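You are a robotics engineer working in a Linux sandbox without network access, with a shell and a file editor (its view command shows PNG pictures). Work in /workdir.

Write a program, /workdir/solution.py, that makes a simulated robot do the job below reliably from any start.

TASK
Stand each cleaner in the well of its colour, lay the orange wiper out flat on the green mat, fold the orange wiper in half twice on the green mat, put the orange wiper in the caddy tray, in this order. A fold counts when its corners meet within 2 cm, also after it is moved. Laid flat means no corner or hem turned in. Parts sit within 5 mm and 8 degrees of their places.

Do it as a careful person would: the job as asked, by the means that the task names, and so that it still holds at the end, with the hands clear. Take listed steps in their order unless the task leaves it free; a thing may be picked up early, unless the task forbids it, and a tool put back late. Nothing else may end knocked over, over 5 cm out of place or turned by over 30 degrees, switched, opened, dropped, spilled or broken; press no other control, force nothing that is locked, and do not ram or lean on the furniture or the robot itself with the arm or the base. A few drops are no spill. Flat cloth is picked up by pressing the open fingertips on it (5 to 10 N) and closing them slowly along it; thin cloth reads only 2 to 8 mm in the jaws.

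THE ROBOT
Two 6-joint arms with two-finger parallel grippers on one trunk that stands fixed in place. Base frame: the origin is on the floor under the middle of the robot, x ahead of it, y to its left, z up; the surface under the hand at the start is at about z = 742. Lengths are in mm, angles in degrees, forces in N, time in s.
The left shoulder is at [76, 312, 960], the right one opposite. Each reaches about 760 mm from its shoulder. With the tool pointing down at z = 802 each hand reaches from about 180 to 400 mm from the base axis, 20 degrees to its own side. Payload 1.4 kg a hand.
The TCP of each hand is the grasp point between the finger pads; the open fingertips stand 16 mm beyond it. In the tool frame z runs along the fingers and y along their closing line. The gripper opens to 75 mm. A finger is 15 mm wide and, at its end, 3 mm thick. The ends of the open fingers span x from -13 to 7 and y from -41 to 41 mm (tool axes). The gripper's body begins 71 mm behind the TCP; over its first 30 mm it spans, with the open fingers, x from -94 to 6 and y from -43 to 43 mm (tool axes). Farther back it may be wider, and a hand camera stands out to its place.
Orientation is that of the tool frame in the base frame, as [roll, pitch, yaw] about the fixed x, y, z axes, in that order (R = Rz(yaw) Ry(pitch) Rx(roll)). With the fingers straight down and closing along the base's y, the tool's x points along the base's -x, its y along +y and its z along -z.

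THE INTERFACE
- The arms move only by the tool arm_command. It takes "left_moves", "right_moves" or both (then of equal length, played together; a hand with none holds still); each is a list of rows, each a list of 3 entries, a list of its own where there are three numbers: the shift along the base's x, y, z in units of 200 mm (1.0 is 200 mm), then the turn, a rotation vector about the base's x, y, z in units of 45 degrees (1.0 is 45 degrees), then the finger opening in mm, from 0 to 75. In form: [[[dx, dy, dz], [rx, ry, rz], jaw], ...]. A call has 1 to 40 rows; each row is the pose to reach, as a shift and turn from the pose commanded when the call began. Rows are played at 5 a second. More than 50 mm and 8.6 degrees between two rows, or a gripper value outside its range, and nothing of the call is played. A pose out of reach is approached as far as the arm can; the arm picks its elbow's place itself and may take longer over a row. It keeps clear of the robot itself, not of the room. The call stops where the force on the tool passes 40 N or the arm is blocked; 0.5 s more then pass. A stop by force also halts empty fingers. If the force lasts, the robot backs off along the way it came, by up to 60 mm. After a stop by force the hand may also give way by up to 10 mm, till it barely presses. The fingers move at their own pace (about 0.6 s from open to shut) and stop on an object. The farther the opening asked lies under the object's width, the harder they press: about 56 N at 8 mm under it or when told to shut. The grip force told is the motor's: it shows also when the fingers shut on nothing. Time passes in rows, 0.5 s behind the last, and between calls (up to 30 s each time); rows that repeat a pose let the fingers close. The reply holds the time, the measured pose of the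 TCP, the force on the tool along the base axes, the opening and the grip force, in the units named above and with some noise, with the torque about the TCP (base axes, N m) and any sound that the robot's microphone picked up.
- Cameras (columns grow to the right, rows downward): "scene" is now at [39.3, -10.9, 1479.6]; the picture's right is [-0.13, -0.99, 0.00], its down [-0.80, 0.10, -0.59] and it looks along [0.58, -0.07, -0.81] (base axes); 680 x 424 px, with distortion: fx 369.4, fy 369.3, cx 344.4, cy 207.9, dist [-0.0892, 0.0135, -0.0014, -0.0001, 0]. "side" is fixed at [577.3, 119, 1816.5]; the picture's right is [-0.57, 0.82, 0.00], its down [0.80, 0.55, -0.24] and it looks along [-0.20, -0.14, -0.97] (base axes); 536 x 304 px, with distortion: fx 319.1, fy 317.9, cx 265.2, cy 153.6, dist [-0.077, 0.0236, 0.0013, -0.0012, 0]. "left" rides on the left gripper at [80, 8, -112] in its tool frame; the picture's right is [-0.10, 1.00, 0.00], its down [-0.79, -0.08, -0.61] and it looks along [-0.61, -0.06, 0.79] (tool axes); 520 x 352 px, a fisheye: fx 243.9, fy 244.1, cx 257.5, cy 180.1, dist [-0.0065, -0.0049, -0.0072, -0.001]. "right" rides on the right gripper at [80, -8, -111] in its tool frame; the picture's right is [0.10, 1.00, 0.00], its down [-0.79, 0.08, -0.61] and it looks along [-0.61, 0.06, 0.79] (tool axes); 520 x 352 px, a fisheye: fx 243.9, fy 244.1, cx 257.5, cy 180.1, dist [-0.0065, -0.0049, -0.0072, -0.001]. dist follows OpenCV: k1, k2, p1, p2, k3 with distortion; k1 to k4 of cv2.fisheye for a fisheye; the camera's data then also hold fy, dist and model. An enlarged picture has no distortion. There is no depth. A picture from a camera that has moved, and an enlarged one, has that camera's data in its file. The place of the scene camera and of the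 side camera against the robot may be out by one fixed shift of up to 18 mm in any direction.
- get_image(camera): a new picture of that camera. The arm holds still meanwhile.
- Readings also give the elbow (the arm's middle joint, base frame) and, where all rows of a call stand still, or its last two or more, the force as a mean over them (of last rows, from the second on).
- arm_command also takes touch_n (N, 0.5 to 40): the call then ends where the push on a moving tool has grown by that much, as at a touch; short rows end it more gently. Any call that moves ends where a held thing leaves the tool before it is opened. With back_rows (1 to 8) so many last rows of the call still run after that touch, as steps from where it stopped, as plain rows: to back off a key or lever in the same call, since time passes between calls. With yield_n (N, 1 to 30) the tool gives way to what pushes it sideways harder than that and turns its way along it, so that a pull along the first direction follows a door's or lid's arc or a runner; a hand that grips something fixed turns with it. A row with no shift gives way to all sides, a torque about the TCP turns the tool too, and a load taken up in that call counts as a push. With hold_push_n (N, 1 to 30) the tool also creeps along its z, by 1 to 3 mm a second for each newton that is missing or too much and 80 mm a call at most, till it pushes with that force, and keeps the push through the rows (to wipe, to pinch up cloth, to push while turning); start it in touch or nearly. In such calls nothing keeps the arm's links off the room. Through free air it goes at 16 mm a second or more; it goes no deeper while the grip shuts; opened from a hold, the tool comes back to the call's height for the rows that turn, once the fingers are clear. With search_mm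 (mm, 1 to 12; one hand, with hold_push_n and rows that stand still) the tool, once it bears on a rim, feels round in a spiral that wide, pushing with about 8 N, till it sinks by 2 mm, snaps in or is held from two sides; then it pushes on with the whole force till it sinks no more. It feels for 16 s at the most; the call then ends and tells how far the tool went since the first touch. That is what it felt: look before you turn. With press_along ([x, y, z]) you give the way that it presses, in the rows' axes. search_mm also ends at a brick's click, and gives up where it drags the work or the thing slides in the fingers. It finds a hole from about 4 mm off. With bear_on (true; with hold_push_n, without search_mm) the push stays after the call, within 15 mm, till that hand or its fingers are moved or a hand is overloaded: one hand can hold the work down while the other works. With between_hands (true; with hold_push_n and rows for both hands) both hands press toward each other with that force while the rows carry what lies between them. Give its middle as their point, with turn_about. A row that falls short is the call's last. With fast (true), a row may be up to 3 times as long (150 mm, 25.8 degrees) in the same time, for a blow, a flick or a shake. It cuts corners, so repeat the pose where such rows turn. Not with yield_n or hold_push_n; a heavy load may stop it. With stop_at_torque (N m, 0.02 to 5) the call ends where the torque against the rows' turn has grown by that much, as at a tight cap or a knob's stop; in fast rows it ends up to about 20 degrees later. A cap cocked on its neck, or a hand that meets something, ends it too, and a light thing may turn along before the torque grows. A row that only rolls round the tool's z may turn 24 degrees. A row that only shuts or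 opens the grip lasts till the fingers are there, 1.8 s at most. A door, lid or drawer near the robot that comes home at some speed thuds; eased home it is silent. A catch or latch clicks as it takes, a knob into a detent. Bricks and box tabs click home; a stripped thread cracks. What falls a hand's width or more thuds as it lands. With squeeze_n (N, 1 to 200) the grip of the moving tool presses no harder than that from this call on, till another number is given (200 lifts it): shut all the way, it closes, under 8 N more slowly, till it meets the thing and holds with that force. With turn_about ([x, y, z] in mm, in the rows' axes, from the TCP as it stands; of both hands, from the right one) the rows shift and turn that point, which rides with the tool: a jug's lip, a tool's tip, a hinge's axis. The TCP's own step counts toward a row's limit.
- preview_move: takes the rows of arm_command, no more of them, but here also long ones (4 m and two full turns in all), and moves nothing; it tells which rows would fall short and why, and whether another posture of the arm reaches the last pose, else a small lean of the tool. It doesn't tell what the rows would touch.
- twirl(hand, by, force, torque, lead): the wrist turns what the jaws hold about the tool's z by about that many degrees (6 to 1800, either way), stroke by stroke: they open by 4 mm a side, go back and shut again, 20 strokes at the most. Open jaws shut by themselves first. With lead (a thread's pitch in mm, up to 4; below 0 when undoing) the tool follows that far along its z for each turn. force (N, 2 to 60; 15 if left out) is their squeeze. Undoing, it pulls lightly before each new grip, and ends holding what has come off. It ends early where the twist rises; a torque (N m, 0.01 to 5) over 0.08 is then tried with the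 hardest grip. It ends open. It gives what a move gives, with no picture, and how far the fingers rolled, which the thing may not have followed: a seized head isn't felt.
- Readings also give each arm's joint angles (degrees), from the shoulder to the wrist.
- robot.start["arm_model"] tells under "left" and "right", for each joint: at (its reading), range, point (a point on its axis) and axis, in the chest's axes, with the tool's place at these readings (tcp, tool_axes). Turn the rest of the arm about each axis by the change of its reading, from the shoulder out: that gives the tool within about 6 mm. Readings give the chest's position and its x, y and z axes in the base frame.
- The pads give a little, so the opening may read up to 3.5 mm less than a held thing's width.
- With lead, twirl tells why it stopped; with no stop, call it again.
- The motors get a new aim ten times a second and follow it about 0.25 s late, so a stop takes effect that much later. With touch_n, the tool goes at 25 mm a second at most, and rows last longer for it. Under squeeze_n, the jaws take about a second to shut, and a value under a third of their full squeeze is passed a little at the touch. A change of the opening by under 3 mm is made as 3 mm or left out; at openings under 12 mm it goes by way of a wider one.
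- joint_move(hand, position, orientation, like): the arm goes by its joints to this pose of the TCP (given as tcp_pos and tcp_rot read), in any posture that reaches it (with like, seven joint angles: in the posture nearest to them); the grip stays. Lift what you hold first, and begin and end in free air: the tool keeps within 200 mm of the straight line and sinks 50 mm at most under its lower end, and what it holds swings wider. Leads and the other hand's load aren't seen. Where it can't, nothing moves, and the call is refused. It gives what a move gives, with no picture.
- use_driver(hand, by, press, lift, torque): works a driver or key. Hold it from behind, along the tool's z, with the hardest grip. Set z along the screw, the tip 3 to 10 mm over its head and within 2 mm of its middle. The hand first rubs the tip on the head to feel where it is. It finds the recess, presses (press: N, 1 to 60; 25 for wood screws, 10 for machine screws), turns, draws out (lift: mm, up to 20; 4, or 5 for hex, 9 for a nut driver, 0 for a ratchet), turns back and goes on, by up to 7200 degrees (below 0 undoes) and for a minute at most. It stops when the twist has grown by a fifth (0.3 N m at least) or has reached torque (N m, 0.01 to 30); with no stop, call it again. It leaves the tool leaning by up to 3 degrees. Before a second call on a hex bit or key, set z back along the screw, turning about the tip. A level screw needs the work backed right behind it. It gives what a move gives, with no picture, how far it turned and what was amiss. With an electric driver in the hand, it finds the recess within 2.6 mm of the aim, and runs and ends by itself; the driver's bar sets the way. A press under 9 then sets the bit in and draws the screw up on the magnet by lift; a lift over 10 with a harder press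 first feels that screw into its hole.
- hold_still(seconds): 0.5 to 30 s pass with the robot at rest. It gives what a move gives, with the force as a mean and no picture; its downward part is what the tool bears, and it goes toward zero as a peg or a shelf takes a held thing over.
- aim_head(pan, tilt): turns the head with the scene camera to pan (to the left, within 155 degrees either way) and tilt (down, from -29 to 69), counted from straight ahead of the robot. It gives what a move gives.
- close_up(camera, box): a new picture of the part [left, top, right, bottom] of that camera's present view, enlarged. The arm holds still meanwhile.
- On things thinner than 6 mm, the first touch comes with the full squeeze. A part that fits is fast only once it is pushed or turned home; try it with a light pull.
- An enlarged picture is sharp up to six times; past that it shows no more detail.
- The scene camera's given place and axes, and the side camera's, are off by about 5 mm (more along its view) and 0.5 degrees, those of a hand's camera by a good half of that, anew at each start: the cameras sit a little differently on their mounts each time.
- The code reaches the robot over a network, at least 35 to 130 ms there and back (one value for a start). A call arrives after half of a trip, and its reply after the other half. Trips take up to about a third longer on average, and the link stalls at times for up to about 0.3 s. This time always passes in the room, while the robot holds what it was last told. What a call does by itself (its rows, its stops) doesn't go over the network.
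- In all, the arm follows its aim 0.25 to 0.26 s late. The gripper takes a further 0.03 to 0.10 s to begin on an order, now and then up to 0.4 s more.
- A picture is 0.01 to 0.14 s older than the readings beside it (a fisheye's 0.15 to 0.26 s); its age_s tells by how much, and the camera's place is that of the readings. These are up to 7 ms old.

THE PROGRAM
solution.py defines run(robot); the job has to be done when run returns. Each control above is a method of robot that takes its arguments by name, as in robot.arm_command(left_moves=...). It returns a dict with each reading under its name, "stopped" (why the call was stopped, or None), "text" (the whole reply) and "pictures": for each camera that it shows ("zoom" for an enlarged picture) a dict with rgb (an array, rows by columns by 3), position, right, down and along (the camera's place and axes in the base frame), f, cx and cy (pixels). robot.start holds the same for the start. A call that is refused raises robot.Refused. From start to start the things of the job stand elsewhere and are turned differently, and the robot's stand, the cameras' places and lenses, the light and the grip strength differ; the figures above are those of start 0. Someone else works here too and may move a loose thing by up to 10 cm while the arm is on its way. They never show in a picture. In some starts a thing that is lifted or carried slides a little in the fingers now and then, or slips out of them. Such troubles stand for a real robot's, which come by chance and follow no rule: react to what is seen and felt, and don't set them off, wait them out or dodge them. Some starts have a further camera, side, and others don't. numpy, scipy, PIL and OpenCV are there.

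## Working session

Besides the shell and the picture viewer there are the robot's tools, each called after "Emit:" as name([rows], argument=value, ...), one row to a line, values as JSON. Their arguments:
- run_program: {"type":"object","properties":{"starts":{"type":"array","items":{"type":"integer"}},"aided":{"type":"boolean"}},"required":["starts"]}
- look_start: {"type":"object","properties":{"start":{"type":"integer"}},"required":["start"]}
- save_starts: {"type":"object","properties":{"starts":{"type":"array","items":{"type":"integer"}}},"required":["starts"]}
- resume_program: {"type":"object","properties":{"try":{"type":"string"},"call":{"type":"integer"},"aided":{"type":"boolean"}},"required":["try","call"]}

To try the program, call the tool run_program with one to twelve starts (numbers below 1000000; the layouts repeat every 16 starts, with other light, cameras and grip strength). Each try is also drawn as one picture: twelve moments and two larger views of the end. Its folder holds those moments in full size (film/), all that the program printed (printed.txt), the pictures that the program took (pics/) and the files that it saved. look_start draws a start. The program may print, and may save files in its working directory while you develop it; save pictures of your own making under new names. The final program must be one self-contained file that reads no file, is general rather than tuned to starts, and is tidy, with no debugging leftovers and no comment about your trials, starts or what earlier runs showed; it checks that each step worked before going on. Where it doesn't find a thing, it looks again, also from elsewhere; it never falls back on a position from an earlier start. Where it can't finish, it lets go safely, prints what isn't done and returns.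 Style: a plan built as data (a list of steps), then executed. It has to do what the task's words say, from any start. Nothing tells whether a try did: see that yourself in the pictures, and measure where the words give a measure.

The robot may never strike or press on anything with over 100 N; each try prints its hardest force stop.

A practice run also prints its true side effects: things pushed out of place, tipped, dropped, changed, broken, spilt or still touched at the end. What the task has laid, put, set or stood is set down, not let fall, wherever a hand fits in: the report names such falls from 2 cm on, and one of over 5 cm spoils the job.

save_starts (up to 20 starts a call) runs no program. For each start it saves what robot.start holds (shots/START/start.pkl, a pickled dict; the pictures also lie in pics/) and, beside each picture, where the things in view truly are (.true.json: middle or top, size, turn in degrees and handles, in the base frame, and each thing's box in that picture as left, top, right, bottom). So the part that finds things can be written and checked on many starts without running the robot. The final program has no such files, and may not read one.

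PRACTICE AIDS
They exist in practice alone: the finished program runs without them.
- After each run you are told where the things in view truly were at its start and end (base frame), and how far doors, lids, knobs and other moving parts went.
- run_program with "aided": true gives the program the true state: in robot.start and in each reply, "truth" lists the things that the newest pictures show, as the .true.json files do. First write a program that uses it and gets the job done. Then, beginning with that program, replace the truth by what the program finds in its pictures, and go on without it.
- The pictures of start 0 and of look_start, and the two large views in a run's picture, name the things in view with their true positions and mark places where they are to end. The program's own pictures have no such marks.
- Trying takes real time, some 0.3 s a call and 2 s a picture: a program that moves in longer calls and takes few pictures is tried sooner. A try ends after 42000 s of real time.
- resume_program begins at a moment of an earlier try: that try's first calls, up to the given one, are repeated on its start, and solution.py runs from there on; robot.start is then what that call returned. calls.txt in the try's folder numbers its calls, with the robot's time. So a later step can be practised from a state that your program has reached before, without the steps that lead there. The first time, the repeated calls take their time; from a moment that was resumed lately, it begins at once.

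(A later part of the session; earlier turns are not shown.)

```bash
cd /workdir; cat src/80_fold.py; cat dev/expQ.py dev/expS.py
```

```text
# How a hand holds a crease that it lays down: its azimuth from the way that it goes, and, both at first and at last,
# its lean and how far its wrist leads.
Grip = namedtuple("Grip", "azimuth leans tilts")


class Folder(Spreader):
    """Folding the flat wiper and putting it in the tray.

    For each fold the hands lift the wiper along the line of the fold, so that its halves hang side by side, and
    draw it down onto the mat."""

    FIRST, SECOND = 93.0, 20.0  # the headings from the open ends to the crease, after each fold

    def lay_double(self, crease, way, run, drop, grips):
        """Lift the ridge that the hands hold, and lay it at crease with its flaps trailing behind it."""
        rig = self.rig
        tips = {hand: rig.tip(hand) for hand in HANDS}
        middle, span = (tips["left"] + tips["right"])[:2] / 2, tips["left"] - tips["right"]
        start, swivel = crease - run * toward(way), wrap(way + 90 - heading(span))

        def leg(place, height, turned=1.0, laid=0.0):
            ahead, now = way - (1 - turned) * swivel, functools.partial(np.interp, laid, (0.25, 0.8))
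            return {hand: Pose(at_height(place + SIDE[hand] * length(span) / 2 * toward(ahead + 90), MAT_Z + height),
                               turn(vec(turned * now(grip.tilts) * toward(ahead + 90), 0))
                               @ tool(ahead + grip.azimuth, now(grip.leans))) for hand, grip in grips.items()}

        self.lead([leg(middle, height, 0) for height in (70, 160)], 22)
        self.lead([leg(middle + share * (start - middle), 160, 0.85 * share) for share in (0.25, 0.5, 0.75, 1)]
                  + [leg(start, drop + 8, 0.85)], 24)
        JAWS(self, 'hang')  #dev
        if not self.holds():
            raise Trouble("the wiper has slipped out of the fingers")
        self.lead([leg(start + share * (crease - start), height, 0.85 + 0.15 * share, share)
                   for share, height in ((0.17, drop - 12), (0.42, drop - 48), (0.75, 27), (1, 17))], 22)
        JAWS(self, 'laid')  #dev
        self.last_held = [rig.tip("left")[:2], crease]
        rig.stand(dict.fromkeys(HANDS, [15, 30]))
        self.lead([leg(crease + ahead * toward(way), height, laid=1) for ahead, height in ((22, 26), (30, 70))], 20)
        self.bench.park(*HANDS)

    def overhang(self, camera, place, inward, reach):
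        """How much farther the wiper's edge runs to the left of a place than to its right, seen inward.

        A corner that stands up seems to lie far out, so nothing counts beyond reach."""
        picture = self.rig.look(camera)
        cloth = ndimage.binary_opening(mask_of(picture, "orange"), iterations=3)
        points = picture.places(np.argwhere(cloth)[:, ::-1], MAT_Z + 3) - place[:2]
        aside = points[(abs(points @ inward) < 45) & (length(points) < 172)] @ leftward(inward)
        if len(aside) < 200:
            raise Trouble(f"the {camera} hand's camera does not show the wiper")
        LOG('overhang', camera, np.sort(aside)[[4, -5]], np.sort(aside)[[4, -5]].sum(), 'true', CORNERS(self, place, inward)); SHOT(picture, 'over', extra=dict(place=place, inward=inward))  #dev
        return np.clip(np.sort(aside)[[4, -5]], -reach, reach).sum()

    def take_middles(self, holds, reach):
        """Pinch edges of the wiper in their middles; a pinch that proves lopsided is smoothed out and made again."""
        for tolerance in (19, 24, np.inf):
            stances = self.stances({hand: hold for hand, (hold, _) in holds.items()})
            if not self.pinch(stances):
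                raise Trouble("the fingers have missed the wiper")
            misses = {hand: self.overhang(hand, self.rig.tip(hand), inward, reach) for hand, (_, inward) in holds.items()}
            if max(map(abs, misses.values())) < tolerance:
                return
            self.rig.move({hand: shifted(stance.pose, 8 * UP) for hand, stance in stances.items()}, 12)
            self.bear({hand: [self.rig.reading(hand)] * 10 for hand in holds}, 4,
                      dict.fromkeys(holds, vec(0, 0, 0, 0, np.linspace(8, 58, 6))))
            self.raise_hands(holds)
            holds = {hand: (hold._replace(spot=hold.spot + 12 * np.fix(misses[hand] / 19).clip(-1, 1) * leftward(inward)), inward)
                     for hand, (hold, inward) in holds.items()}

    def fold_once(self):
        corners, y = self.outline().quad(0), self.bench.mat[1]
        # It is mostly the far hem that is curled and so looks short.
        right, left = (near + (0.15 * length(far - near) + 0.35 * WIPER_SIZE) * unit(far - near)
                       for near, far in (corners[:2], corners[:1:-1]))
        along = unit(left - right)
        FLAPS(self, right, along)  #dev
        self.take_middles({"left": (Hold(left - 10 * along, heading(-along), 3, opening=52, period=360), -along),
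                           "right": (Hold(right + 8 * along, heading(-along), 3, opening=52, lean=5, period=360), along)}, 136)
        self.lay_double(vec(378, np.clip(-85, y, y + 140)), self.FIRST, 195, 127,
                        {"left": Grip(-90, (0, -9), (40, 18)), "right": Grip(-90, (27, 23), (-5, 4))})

    def fold_again(self):
        """Fingers that rub on the open hems take only the upper one. So the left hand draws the middle of the crease
        up and back, which makes both hems rise in one arch between the right hand's fingers."""
        rig, shape, y = self.rig, self.outline(), self.bench.mat[1]
        corners = shape.quad(self.FIRST)
        crease, along = shape.nearest(corners[1:3].mean(axis=0)), leftward(unit(corners[1] - corners[2]))
        FLAPS(self, crease, along)  #dev
        self.take_middles({"left": (Hold(crease - 5 * along, heading(-along), 8, opening=52, lean=20, period=360), -along)}, 145)
        taken = rig.pose("left")

        def astride(ahead, height, aside=0.0):
            return tip_pose(at_height(crease + ahead * along + aside * leftward(along), MAT_Z + height), tool(heading(along), 40))

        self.hover({"right": Stance(astride(-134, 14), 72, 0)}, 0)
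        for pull, height in ((45, 20), (62, 13)):
            rig.move({"left": [tip_pose(at_height(crease + share * pull * along, MAT_Z + 52), taken.rot) for share in (0.6, 1)],
                      "right": [astride(share * pull - 128, height) for share in (0.6, 1)]}, 8, {"right": 72})
            aside = np.clip(self.overhang("left", rig.tip("right"), along, 150) / 2, -10, 10)
            rig.settle({"right": astride(pull - 128, height, aside)}, 2.5)
            PEEK(self, 'arch', 'right')  #dev
            rig.stand({"right": [50, 30, 12, 0, 0]})
            PEEK(self, 'arch', 'right')  #dev
            if rig.width("right") > 2.3:
                break
            rig.stand({"right": [30, 72]})
        self.raise_hands(["right"], 25)
        PEEK(self, 'arch', 'right')  #dev
        if not self.holds():
            raise Trouble("the fingers have missed the hems")
        self.lay_double(vec(410, np.clip(-105, y - 60, y + 92)), self.SECOND, 175, 116,
                        {"left": Grip(-90, (28, 28), (0, 12)), "right": Grip(90, (30, 30), (0, 10))})

    def stow(self):
        """Take the folded wiper by its crease and draw it over the rim into the tray."""
        rig, shape = self.rig, self.outline()
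        corners = shape.quad(self.SECOND)
        crease, way = shape.nearest(corners[1:3].mean(axis=0)), leftward(unit(corners[1] - corners[2]))
        hold = Hold(crease - 8 * way, heading(way) - 90, 5, opening=48, sweep=-1, lean=10, period=360, roll=3)
        if not self.pinch(self.stances({"left": hold}), 17):
            raise Trouble("the fingers have missed the crease")
        PEEK(self, 'taken', 'left')  #dev
        (tray, yaw), rot = self.bench.tray, rig.pose("left").rot
        swivel, across = wrap(yaw + 90 - heading(way)), toward(yaw + 90)
        start = tray + min((shape.middle - tray) @ across + 110, -150) * across
        legs = [(between(Pose(rig.tip("left")[:2], rot), Pose(start, turn(swivel * UP) @ rot), share), 28) for share in (0.5, 1)]
        legs += [(Pose(tray + left * across, legs[1][0].rot), height) for left, height in ((-125, 45), (-35, 48), (25, 28), (54, 13))]
        for (place, rot), height in legs:
            self.lead([{"left": Pose(at_height(place, MAT_Z + height), rot)}], 16)
            PEEK(self, 'tow', 'left')  #dev
        rig.stand({"left": [14, 26]})
        self.raise_hands(["left"], 50)
        self.bench.park("left")

def stagger(bench, way):
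    c = TC(bench)[:, :2] @ way; return c[~_DEV['top']].mean() - c[_DEV['top']].mean()

def inspect(w, ahead, tag):
    rig, bench = w.rig, w.bench; TAG(tag); shape = w.outline(); q = shape.quad(ahead); way = leftward(unit(q[1] - q[2]))
    LOG('sides', length(q - np.roll(q, -1, 0)), 'stagger', stagger(bench, way)); more = dict(q=q, top=_DEV['top'], off=bench.mat - TRUTH('green mat')['top'][:2])
    SHOT(rig.look_at('scene', at_height(q + .25 * (q - shape.middle), 745)), tag + '_scene', extra=more)
    for k in ((0, 3) if ahead == w.FIRST else (0,)):
        SHOT(rig.look_at('scene', at_height(q[k] + 45 * toward(np.arange(4) * 90), 745)), tag + f'_zoom{k}', extra=more)
    if ahead == w.SECOND:
        spot, az = q[0], heading(way) + 45
        bench.travel({'right': bench.aloft('right', at_height(spot + 35 * toward(az), MAT_Z + 40), tool(az, 45))}, {'right': 75}); rig.wait(.5)
        SHOT(rig.look_at('right', at_height(spot + 50 * toward(np.arange(4) * 90), 750)), tag + '_hand', extra=more); HAND('right'); bench.park('right')
    return shape, q, way

def true_flat(w):
    w.is_flat(); c = TC(w.bench)[:, :2]
    return TRUTH('orange wiper')['lies_open'] >= .97 and length(c - np.roll(c, 1, 0)).min() > 272 and length(c - np.roll(c, 2, 0)).min() > 390

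def attempt(w, f):
    try: f(); return True
    except Trouble as e:
        LOG('TROUBLE', e); TAG('trouble')
        for h in HANDS: HAND(h, 'trouble')
        SHOT(w.rig.look('scene'), 'trouble'); w.let_go(); return False

def cloth(bench, until):
    w = Folder(bench); rig = w.rig
    while rig.state['t'] < until:
        good = 0
        while rig.state['t'] < until:
            attempt(w, w.spread)
            if true_flat(w): LOG('FLAT'); break
            good += TRUTH('orange wiper')['lies_open'] >= .95
            if good >= 3: LOG('NEARLY FLAT'); break
        else: return
        if not attempt(w, w.fold_once): continue
        if not .42 < inspect(w, w.FIRST, 'half')[0].share < .58: continue
        if not attempt(w, w.fold_again): continue
        if not attempt(w, lambda: inspect(w, w.SECOND, 'quarter')): continue
        if rig.state['t'] > until - 220:
            attempt(w, w.stow); SHOT(rig.look_at('scene', at_height(bench.on_mat(-66, 325) + 130 * toward(np.arange(4) * 90), 750)), 'tray', extra=dict(mat=bench.mat)); DIST('tray', bench); return

def run2(robot):
    rig = Rig(robot); bench = Bench(rig); caddy = Caddy(bench)
    bench.park(*HANDS); bench.find_mat(); LOG('mat', bench.mat, bench.mat_yaw, rig.scene_error.pos, TRUTH('green mat')['top'])
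    caddy.survey()
    for h in HANDS: bench.true_arm(h)
    save(rig, bench)
    for _ in range(4):
        try: caddy.fill()
        except Trouble as e:
            LOG('TROUBLE', e); SHOT(rig.look('scene'), 'trouble')
            for h in HANDS: HAND(h, 'trouble'); SHOT(rig.look(h), 'trouble')
            bench.park(*HANDS)
        if caddy.is_full() or caddy.seated == set(caddy.rods): break
    LOG('SEATED', [c.colour for c in caddy.seated], 'row', caddy.row.middle - vec(bench.mat, 0), caddy.row.yaw)
    save(rig, bench); cloth(bench, rig.state['t'] + 700)

def run2(robot):
    rig, bench, _ = setup(robot); w = Folder(bench); until = rig.state['t'] + 560
    while rig.state['t'] < until:
        attempt(w, w.spread)
        if not w.is_flat(): continue
        LOG('FLAT')
        if not attempt(w, w.fold_once): continue
        if not .42 < inspect(w, w.FIRST, 'half')[0].share < .58: continue
        if not attempt(w, w.fold_again): continue
        if not attempt(w, lambda: inspect(w, w.SECOND, 'quarter')): continue
        c = TC(bench)
        if length(c[:, None] - c).max() < 32 or rig.state['t'] > until - 150:
            attempt(w, w.stow); SHOT(rig.look_at('scene', at_height(bench.on_mat(-66, 325) + 130 * toward(np.arange(4) * 90), 750)), 'tray', extra=dict(mat=bench.mat)); DIST('== tray 0.0', bench); return
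```

```bash
cd /workdir; cat src/10_geometry.py src/20_rig.py
```

```text
"""Stand four cleaners in their wells, then spread, fold and stow a wiper.

Lengths are in mm and angles in degrees. Places are given in a frame that is
the robot's base frame as the scene camera sees it, levelled on the green mat.
"""
import contextlib
import functools
import itertools
from collections import namedtuple

import cv2
import numpy as np
from scipy import ndimage, optimize
from scipy.spatial import KDTree
from scipy.spatial.transform import Rotation

HANDS = ("left", "right")
OTHER = {"left": "right", "right": "left"}
SIDE = {"left": 1.0, "right": -1.0}
UP = np.array([0.0, 0.0, 1.0])

MAT_Z, MAT_SIZE = 742.0, 381.0
TABLE_Z = 740.0
WIPER_SIZE = 296.0
FINGERTIP = np.array([0.0, 0.0, 14.0])

Pose = namedtuple("Pose", "pos rot")


class Trouble(Exception):
    """A step did not work out."""


# ---------------------------------------------------------------- geometry

def vec(*parts):
    return np.hstack(parts).astype(float)


def length(v):
    return np.linalg.norm(v, axis=-1)


def unit(v):
    return v / np.maximum(length(v), 1e-9)[..., None]


def heading(v):
    return np.degrees(np.arctan2(v[..., 1], v[..., 0]))


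def toward(angle):
    angle = np.radians(angle)
    return np.stack([np.cos(angle), np.sin(angle)], axis=-1)


def leftward(v):
    return np.stack([-v[..., 1], v[..., 0]], axis=-1)


def wrap(angle, period=360.0):
    return (angle + period / 2) % period - period / 2


def at_height(xy, z):
    xy = np.asarray(xy, float)[..., :2]
    return np.concatenate([xy, np.broadcast_to(z, xy.shape[:-1])[..., None]], axis=-1)


def turn(rotvec):
    shape = np.shape(rotvec)[:-1] + (3, 3)
    return Rotation.from_rotvec(np.reshape(rotvec, (-1, 3)), degrees=True).as_matrix().reshape(shape)


def turn_between(start, end):
    return Rotation.from_matrix(end @ start.T).as_rotvec(degrees=True)


def tool(azimuth, lean):
    """Tool axes with a level closing line and the fingers leaning toward azimuth."""
    angles = np.stack(np.broadcast_arrays(azimuth, np.negative(lean)), axis=-1)
    return Rotation.from_euler("ZY", angles, degrees=True).as_matrix() * [-1.0, 1.0, -1.0]


def azimuth_of(pose):
    return heading(-leftward(pose.rot[:2, 1]))


def lean_of(pose):
    return np.degrees(np.arcsin(-pose.rot[2, 0]))


def tip_pose(point, rot):
    """The pose that puts the fingertips at a point."""
    return Pose(point - rot @ FINGERTIP, rot)


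def tip_of(pose):
    return pose.pos + pose.rot @ FINGERTIP


def stacked(poses):
    return Pose(*map(np.array, zip(*poses)))


def shifted(pose, shift):
    return Pose(pose.pos + shift, pose.rot)


def between(start, end, share):
    return Pose(start.pos + share * (end.pos - start.pos),
                turn(share * turn_between(start.rot, end.rot)) @ start.rot)


# --------------------------------------------------------- arm and gripper

class Arm:
    """The joints of one arm, and how far the hand truly lies from its readings."""

    LIMITS = np.array([[-110.0, -60, 26, -88, -70, -118], [110, 118, 170, 88, 70, 118]])
    WRIST, MOTOR = vec(44.0, 0.0, 166.3), 42.0  # from the wrist to the TCP; the radius of the wrist's motor
    SAG = vec(0, 0.065, 0.1, 0.25, 0.7, 0)  # degrees for each N m that a joint bears
    # The errors are: six joint zeros, shift and tilt of the base, turn and shift of the camera.
    USUAL_ERRORS = vec(0, -0.6, 0.3, np.zeros(6), 0.1, -0.7, np.zeros(6))
    ERROR_SPREAD = vec(0.5, 0.5, 0.5, 1.3, 1.5, 3, 5, 5, 5, 0.2, 0.3, 0.3, 0.3, 0.3, 2.8, 2.8, 2.8)

    def __init__(self, hand):
        self.base = vec(60, 300 * SIDE[hand], 960)
        self.errors = self.USUAL_ERRORS

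    def lower(self, by):
        """Take note that the hand is truly lower than was thought."""
        self.errors = self.errors - by * np.eye(len(self.errors))[8]

    def bearing(self, point):
        return heading(point[..., :2] - self.base[:2])

    def angles(self, pose):
        """Joint angles, from the base to the wrist, for one pose or an array of them."""
        upper_arm, forearm = 264.0, np.hypot(245.0, 60.0)
        wrist = pose.pos - pose.rot @ self.WRIST - self.base
        swing = heading(wrist)
        hand = turn(-np.multiply.outer(swing, UP)) @ pose.rot * [-1, 1, -1]
        pitch = np.arctan2(hand[..., 0, 2], hand[..., 2, 2])
        out = length(wrist[..., :2]) - 20.0 + 74.0 * np.sin(pitch)
        rise = wrist[..., 2] + 74.0 * np.cos(pitch)
        bend = np.arccos(np.clip((out ** 2 + rise ** 2 - upper_arm ** 2 - forearm ** 2)
                                 / (2 * upper_arm * forearm), -1, 1))
        shoulder = np.arctan2(out, rise) - np.arctan2(forearm * np.sin(bend), upper_arm + forearm * np.cos(bend))
        elbow = bend + np.arctan2(60.0, 245.0)
        return np.degrees(np.stack([np.radians(swing), shoulder, elbow, pitch + np.pi - shoulder - elbow,
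                                    -np.arcsin(np.clip(hand[..., 1, 2], -1, 1)),
                                    np.arctan2(hand[..., 1, 0], hand[..., 1, 1])], axis=-1))

    def links(self, angles):
        """Axis and place of each joint, and the pose of the tool."""
        axes, places, place, rot = [], [], self.base, np.eye(3)
        chain = ((2, (20, 0, 0)), (1, (0, 0, 264)), (1, (-60, 0, 245)),
                 (1, (0, 0, -74)), (0, (0, 0, 0)), (2, (-44, 0, -166.3)))
        for angle, (axis, link) in zip(angles - [0, 0, 0, 180, 0, 0], chain):
            axes.append(rot[:, axis])
            places.append(place)
            rot = rot @ turn(angle * np.eye(3)[axis])
            place = place + rot @ link
        return np.array(axes), np.array(places), Pose(place, rot * [-1, 1, -1])

    def slack(self, angles):
        """How far the joints stand from their readings."""
        axes, places, pose = self.links(angles)
        centres = np.vstack([(places[1:4] + places[2:5]) / 2,
                             places[4] + [[0, 0, 30], [15, 0, 90]] @ pose.rot.T])
        moments = np.cross(centres - places[:, None], -0.00981 * UP) * vec(1.2, 1.0, 0.4, 0.4, 0.7)[:, None]
        return self.errors[:6] + self.SAG * np.triu(np.einsum("jmk,jk->jm", moments, axes), -1).sum(axis=1)

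    def true(self, read):
        angles, tilt = self.angles(read), turn(vec(self.errors[9:11], 0))
        pose = self.links(angles + self.slack(angles))[2]
        return Pose(self.base + self.errors[6:9] + tilt @ (pose.pos - self.base), tilt @ pose.rot)

    def true_angles(self, pose):
        tilt = turn(vec(self.errors[9:11], 0))
        return self.angles(Pose(self.base + (pose.pos - self.base - self.errors[6:9]) @ tilt, tilt.T @ pose.rot))

    def told(self, pose):
        """What the arm has to read for the hand to be truly at this pose."""
        angles = self.true_angles(pose)
        return self.links(angles - self.slack(angles))[2]

    def room(self, pose):
        """Degrees left to the nearest joint limit; below 0 if out of reach."""
        angles = self.true_angles(pose) - self.errors[:6]
        return np.minimum(angles - self.LIMITS[0], self.LIMITS[1] - angles).min(axis=-1)

    def motor(self, pose):
        """The middle of the motor that stands out from the wrist, for one pose or an array of them."""
        wrist = pose.pos - pose.rot @ self.WRIST
        return wrist + 70 * unit(np.cross(pose.rot[..., 2], at_height(leftward(wrist[..., :2] - self.base[:2]), 0)))

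    def limbs(self, pose):
        """The upper arm, the forearm and the wrist, as obstacles to the other hand."""
        joints, motor = self.links(self.true_angles(pose))[1], self.motor(pose)
        return [Link(joints[1], joints[2], 60.0), Link(joints[2], joints[3], 55.0),
                Link(joints[3], motor, self.MOTOR), Link(joints[4], motor, self.MOTOR)]

    def clearance(self, pose, points, obstacles):
        """The least distance from points of the tool, and from the wrist's motor, to the obstacles."""
        motor = self.motor(pose)
        return np.min([clearance(pose, points, obstacles)]
                      + [thing.distance(motor) - self.MOTOR for thing in obstacles if not isinstance(thing, Wall)], axis=0)

    def camera(self, read, mount):
        """The true pose of a camera that is said to sit at mount in the tool frame."""
        pose = self.true(read)
        return Pose(pose.pos + pose.rot @ (mount.pos + self.errors[14:]),
                    pose.rot @ turn(self.errors[11:14]) @ mount.rot)

    def swing_to(self, start, end, draw):
        """Poses on the way that turns all joints evenly, with the hand drawn in on the way by draw."""
        first, last = self.angles(start), self.angles(end)
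        poses = []
        for share in np.linspace(0, 1, 21)[1:-1]:
            pose = self.links(first + (last - first) * share)[2]
            poses.append(shifted(pose, vec(-draw * np.sin(np.pi * share) * toward(self.bearing(pose.pos)), 0)))
        return poses + [end]


def gripper_points(opening):
    """Points on the surface of the hand, in the tool frame."""
    points = []
    for z, back, thick in ((15, -8, 3), (5, -13, 4), (-5, -21, 7), (-16, -30, 10), (-28, -41, 15),
                           (-39, -55, 22), (-48, -72, 29), (-55, -95, 31), (-70, -95, 31)):
        for x in np.linspace(back, 7, 2 + int(-back / 14)):
            points += [(x, side * (opening / 2 + out), z)
                       for side in (-1, 1) for out in np.linspace(0, thick, 2 + thick // 16)]
    points += itertools.product(np.linspace(-94, 6, 8), np.linspace(-46, 46, 7), (-64, -88))
    for z in (-105, -125, -145, -170, -200, -240):
        points += [(*(vec(-44, 0) + 32 * toward(angle)), z) for angle in range(0, 360, 30)]
    points += itertools.product(range(0, 70, 16), (-9, 9), [-126])
    points += itertools.product((75, 106), (-22, 0, 22), (-108, -141))
    return np.array(points, float)


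class Post(namedtuple("Post", "centre radius top")):
    """An upright cylinder that stands on the table."""

    def distance(self, points):
        flat = np.sqrt((points[..., 0] - self.centre[0]) ** 2 + (points[..., 1] - self.centre[1]) ** 2)
        return outside(flat - self.radius, points[..., 2] - self.top)


class Block(namedtuple("Block", "centre yaw half bottom top")):
    """An upright box."""

    def distance(self, points):
        (cos, sin), x, y = toward(self.yaw), points[..., 0] - self.centre[0], points[..., 1] - self.centre[1]
        flat = outside(abs(x * cos + y * sin) - self.half[0], abs(y * cos - x * sin) - self.half[1])
        return outside(flat, np.maximum(points[..., 2] - self.top, self.bottom - points[..., 2]))


class Wall(namedtuple("Wall", "point normal")):
    """An upright plane; the free side is the one that the normal points to."""

    def distance(self, points):
        return (points[..., :2] - self.point) @ self.normal


class Link(namedtuple("Link", "start end radius")):
    """A rod with round ends."""

    def distance(self, points):
        along = self.end - self.start
        share = np.clip((points - self.start) @ along / (along @ along), 0, 1)
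        return length(points - self.start - share[..., None] * along) - self.radius


class Cloud(KDTree):
    """A thing that is known by points on its surface."""

    def distance(self, points):
        return self.query(points, distance_upper_bound=90)[0].clip(max=90) - 8


def walls_between(tips):
    """For each hand, a wall half way to the other hand's fingertips, if that hand is at work too."""
    return {hand: [Wall((tip + tips[OTHER[hand]])[:2] / 2, unit((tip - tips[OTHER[hand]])[:2]))]
            if len(tips) > 1 else [] for hand, tip in tips.items()}


def outside(a, b):
    return np.sqrt(np.maximum(a, 0) ** 2 + np.maximum(b, 0) ** 2) + np.minimum(np.maximum(a, b), 0)


def placed(pose, points):
    """Where points of the tool are, for one pose or an array of them."""
    return points @ np.swapaxes(pose.rot, -1, -2) + pose.pos[..., None, :]


def clearance(pose, points, obstacles):
    """The least distance from points of the tool to the obstacles, for one pose or an array of them."""
    cloud = placed(pose, points)
    return np.min([thing.distance(cloud).min(axis=-1) for thing in obstacles], axis=0)


ROBOT_BODY = {"shelf": Block(vec(0, 0), 0.0, (173.0, 410.0), 800.0, 868.0),
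              "left shoulder": Post(vec(60, 300), 76.0, 1030.0), "right shoulder": Post(vec(60, -300), 76.0, 1030.0)}
TABLE = Block(vec(0, 0), 0.0, (2000.0, 2000.0), 0.0, MAT_Z)


# ------------------------------------------------------- cameras and motion

class Picture:
    """A picture together with the place and lens of its camera."""

    def __init__(self, data):
        self.rgb = data["rgb"]
        self.pos = np.array(data["position"], float)
        axes = np.array([data["right"], data["down"], data["along"]], float).T
        self.rot = Rotation.from_matrix(axes).as_matrix()
        self.lens = np.array([[data["f"], 0, data["cx"]], [0, data.get("fy", data["f"]), data["cy"]], [0, 0, 1.0]])
        self.dist = np.array(data["dist"], float) if "dist" in data else np.zeros(5)
        self.fisheye = data.get("model") == "fisheye"
        self.size = vec(self.rgb.shape[1], self.rgb.shape[0])

    def pixels(self, points):
        x, y, z = np.moveaxis((np.asarray(points, float) - self.pos) @ self.rot, -1, 0)
        if self.fisheye:
            off = np.maximum(np.hypot(x, y), 1e-9)
            angle = np.minimum(np.arctan2(off, z), 1.3)
            scale = angle * np.polyval(vec(self.dist[::-1], 1), angle ** 2) / off
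            x, y = x * scale, y * scale
        else:
            k1, k2, p1, p2, k3 = self.dist
            x, y = x / np.maximum(z, 1e-3), y / np.maximum(z, 1e-3)
            r2 = x * x + y * y
            scale = np.polyval([k3, k2, k1, 1], np.minimum(r2, 2.5))
            x, y = (x * scale + 2 * p1 * x * y + p2 * (r2 + 2 * x * x),
                    y * scale + 2 * p2 * x * y + p1 * (r2 + 2 * y * y))
        return np.stack([x, y], axis=-1) * self.lens.diagonal()[:2] + self.lens[:2, 2]

    def rays(self, pixels):
        pixels = np.asarray(pixels, float)
        flat = pixels.reshape(-1, 1, 2)
        if not len(flat):
            return np.zeros((0, 3))
        if self.fisheye:
            plane = cv2.fisheye.undistortPoints(flat, self.lens, self.dist)
        else:
            plane = cv2.undistortPointsIter(flat, self.lens, self.dist, None, None, (3, 20, 1e-6))
        return unit(at_height(plane.reshape(pixels.shape), 1.0)) @ self.rot.T

    def places(self, pixels, z):
        """Where the rays through these pixels come down to height z."""
        return strike(self.pos, self.rays(pixels), z)

    def inside(self, pixels, margin=0):
        return np.all((pixels >= margin) & (pixels <= self.size - 1 - margin), axis=-1)


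def strike(origin, rays, z):
    return origin[:2] + rays[..., :2] * ((z - origin[2]) / np.minimum(rays[..., 2], -1e-3))[..., None]


def sample(image, pixels):
    """Interpolated values of an image at any array of pixel places."""
    if image.ndim == 3:
        return np.stack([sample(image[..., k], pixels) for k in range(image.shape[2])], axis=-1)
    return ndimage.map_coordinates(image, [pixels[..., 1], pixels[..., 0]], np.float32, order=1, mode="nearest")


class Rig:
    """The robot, with the corrections found for its arms and its scene camera."""

    def __init__(self, robot):
        self.robot = robot
        self.state = dict(robot.start)
        self.arms = {hand: Arm(hand) for hand in HANDS}
        self.jaw = {hand: min(75.0, self.width(hand)) for hand in HANDS}
        self.scene_error = Pose(np.zeros(3), np.eye(3))
        self.lenses = dict(robot.start["pictures"])
        self.mounts = {hand: self.mount(hand, Picture(self.lenses[hand])) for hand in HANDS}

    def call(self, control, **arguments):
        try:
            reply = getattr(self.robot, control)(**arguments)
        except self.robot.Refused as refusal:
            raise Trouble(f"{control} was refused: {refusal}") from None
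        self.state.update(reply)
        return reply

    def reading(self, hand):
        return Pose(vec(self.state[hand + "_tcp_pos"]),
                    Rotation.from_euler("xyz", self.state[hand + "_tcp_rot"], degrees=True).as_matrix())

    def pose(self, hand):
        return self.arms[hand].true(self.reading(hand))

    def tip(self, hand):
        return tip_of(self.pose(hand))

    def width(self, hand):
        return self.state[hand + "_width"]

    def mount(self, hand, picture):
        read = self.reading(hand)
        return Pose((picture.pos - read.pos) @ read.rot, read.rot.T @ picture.rot)

    def placed(self, camera, data):
        picture = Picture(data)
        if camera == "scene":
            picture.pos, picture.rot = picture.pos + self.scene_error.pos, self.scene_error.rot @ picture.rot
        else:
            picture.pos, picture.rot = self.arms[camera].camera(self.reading(camera), self.mount(camera, picture))
        return picture

    def look(self, camera):
        self.lenses[camera] = self.call("get_image", camera=camera)["pictures"][camera]
        return self.placed(camera, self.lenses[camera])

    def view(self, camera):
        """The geometry of a camera's whole view as it is now, without a new picture."""
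        picture = self.placed(camera, self.lenses[camera])
        if camera != "scene":
            picture.pos, picture.rot = self.arms[camera].camera(self.reading(camera), self.mounts[camera])
        return picture

    def look_at(self, camera, points):
        """An enlarged picture that takes in these points."""
        view = self.view(camera)
        pixels = np.clip(view.pixels(points).reshape(-1, 2), 0, view.size)
        middle = (pixels.min(axis=0) + pixels.max(axis=0)) / 2
        half = np.minimum(np.maximum(np.ptp(pixels, axis=0) / 2 + 2, view.size / 12), view.size / 2)
        middle = np.clip(middle, half, view.size - half)
        box = [int(edge) for edge in vec(middle - half, middle + half)]
        return self.placed(camera, self.call("close_up", camera=camera, box=box)["pictures"]["zoom"])

    def wait(self, seconds):
        self.call("hold_still", seconds=seconds)

    def play(self, tracks, jaws=None, **options):
        """Play one reading a row for each hand in tracks; tell why the motion stopped, if it did."""
        count = len(next(iter(tracks.values())))
        openings = {hand: np.broadcast_to((jaws or {}).get(hand, self.jaw[hand]), count) for hand in tracks}
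        origins, done = {hand: self.reading(hand) for hand in tracks}, 0
        while done < count:
            rows = {hand: np.array([[(pose.pos - origins[hand].pos) / 200, turn_between(origins[hand].rot, pose.rot) / 45]
                                    for pose in track[done:done + 40]]) for hand, track in tracks.items()}
            # A call holds 40 rows at most, and its turn is kept well under half a circle.
            take = min(np.argmax(np.append(length(part[:, 1]) > 2.2, True)) for part in rows.values())
            stopped = self.call("arm_command", **options, **{
                hand + "_moves": [row.tolist() + [float(jaw)] for row, jaw in zip(part[:take], openings[hand][done:])]
                for hand, part in rows.items()})["stopped"]
            done += take
            origins = {hand: track[done - 1] for hand, track in tracks.items()}
            self.jaw.update({hand: float(openings[hand][done - 1]) for hand in tracks})
            if stopped:
                return stopped
            for hand, goal in origins.items():
                if "hold_push_n" not in options and length(self.reading(hand).pos - goal.pos) > 38:
                    return f"the {hand} hand fell short"
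        return None

    def try_move(self, routes, step=44.0, jaws=None, **options):
        """Lead the hands through their waypoints together, at up to step mm a row; tell why they stopped early."""
        routes = {hand: [self.reading(hand)] + [self.arms[hand].told(pose) for pose in
                                                (route if isinstance(route, list) else [route])]
                  for hand, route in routes.items()}
        legs = np.max([[max(length(b.pos - a.pos) / step, length(turn_between(a.rot, b.rot)) / 7.4, 1e-3)
                        for a, b in zip(route, route[1:])] for route in routes.values()], axis=0)
        ends = np.cumsum(vec(0, legs))
        pace = np.ones(int(np.ceil(ends[-1])) + (1 if ends[-1] > 2 else 0))
        pace[[0, -1]] = 0.5 if ends[-1] > 2 else 1.0
        marks = np.interp(np.cumsum(pace) / pace.sum() * ends[-1], ends, np.arange(len(ends)))
        leg = np.minimum(marks.astype(int), len(legs) - 1)
        tracks = {hand: [between(route[k], route[k + 1], mark - k) for k, mark in zip(leg, marks)]
                  for hand, route in routes.items()}
        return self.play(tracks, jaws, **options)

    def move(self, routes, step=44.0, jaws=None, **options):
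        stopped = self.try_move(routes, step, jaws, **options)
        if stopped:
            raise Trouble(f"a move ended early: {stopped}")

    def nudge(self, hand, pose):
        """Make a short move and let the hand come to rest."""
        start, goal = self.reading(hand), self.arms[hand].told(pose)
        count = 1 + int(max(length(goal.pos - start.pos) / 8, length(turn_between(start.rot, goal.rot)) / 4))
        stopped = self.play({hand: [between(start, goal, (k + 1) / count) for k in range(count)] + [goal]})
        if stopped:
            raise Trouble(f"a move ended early: {stopped}")

    def settle(self, poses, within=1.5):
        """Correct the hands till they rest at these poses."""
        for _ in range(4):
            if max(length(tip_of(pose) - self.tip(hand)) for hand, pose in poses.items()) < within:
                return
            self.move(poses, step=15)

    def stand(self, jaws, **options):
        """Play rows that stand still; jaws holds each hand's openings, one a row."""
        return self.play({hand: [self.reading(hand)] * len(row) for hand, row in jaws.items()}, jaws, **options)
```

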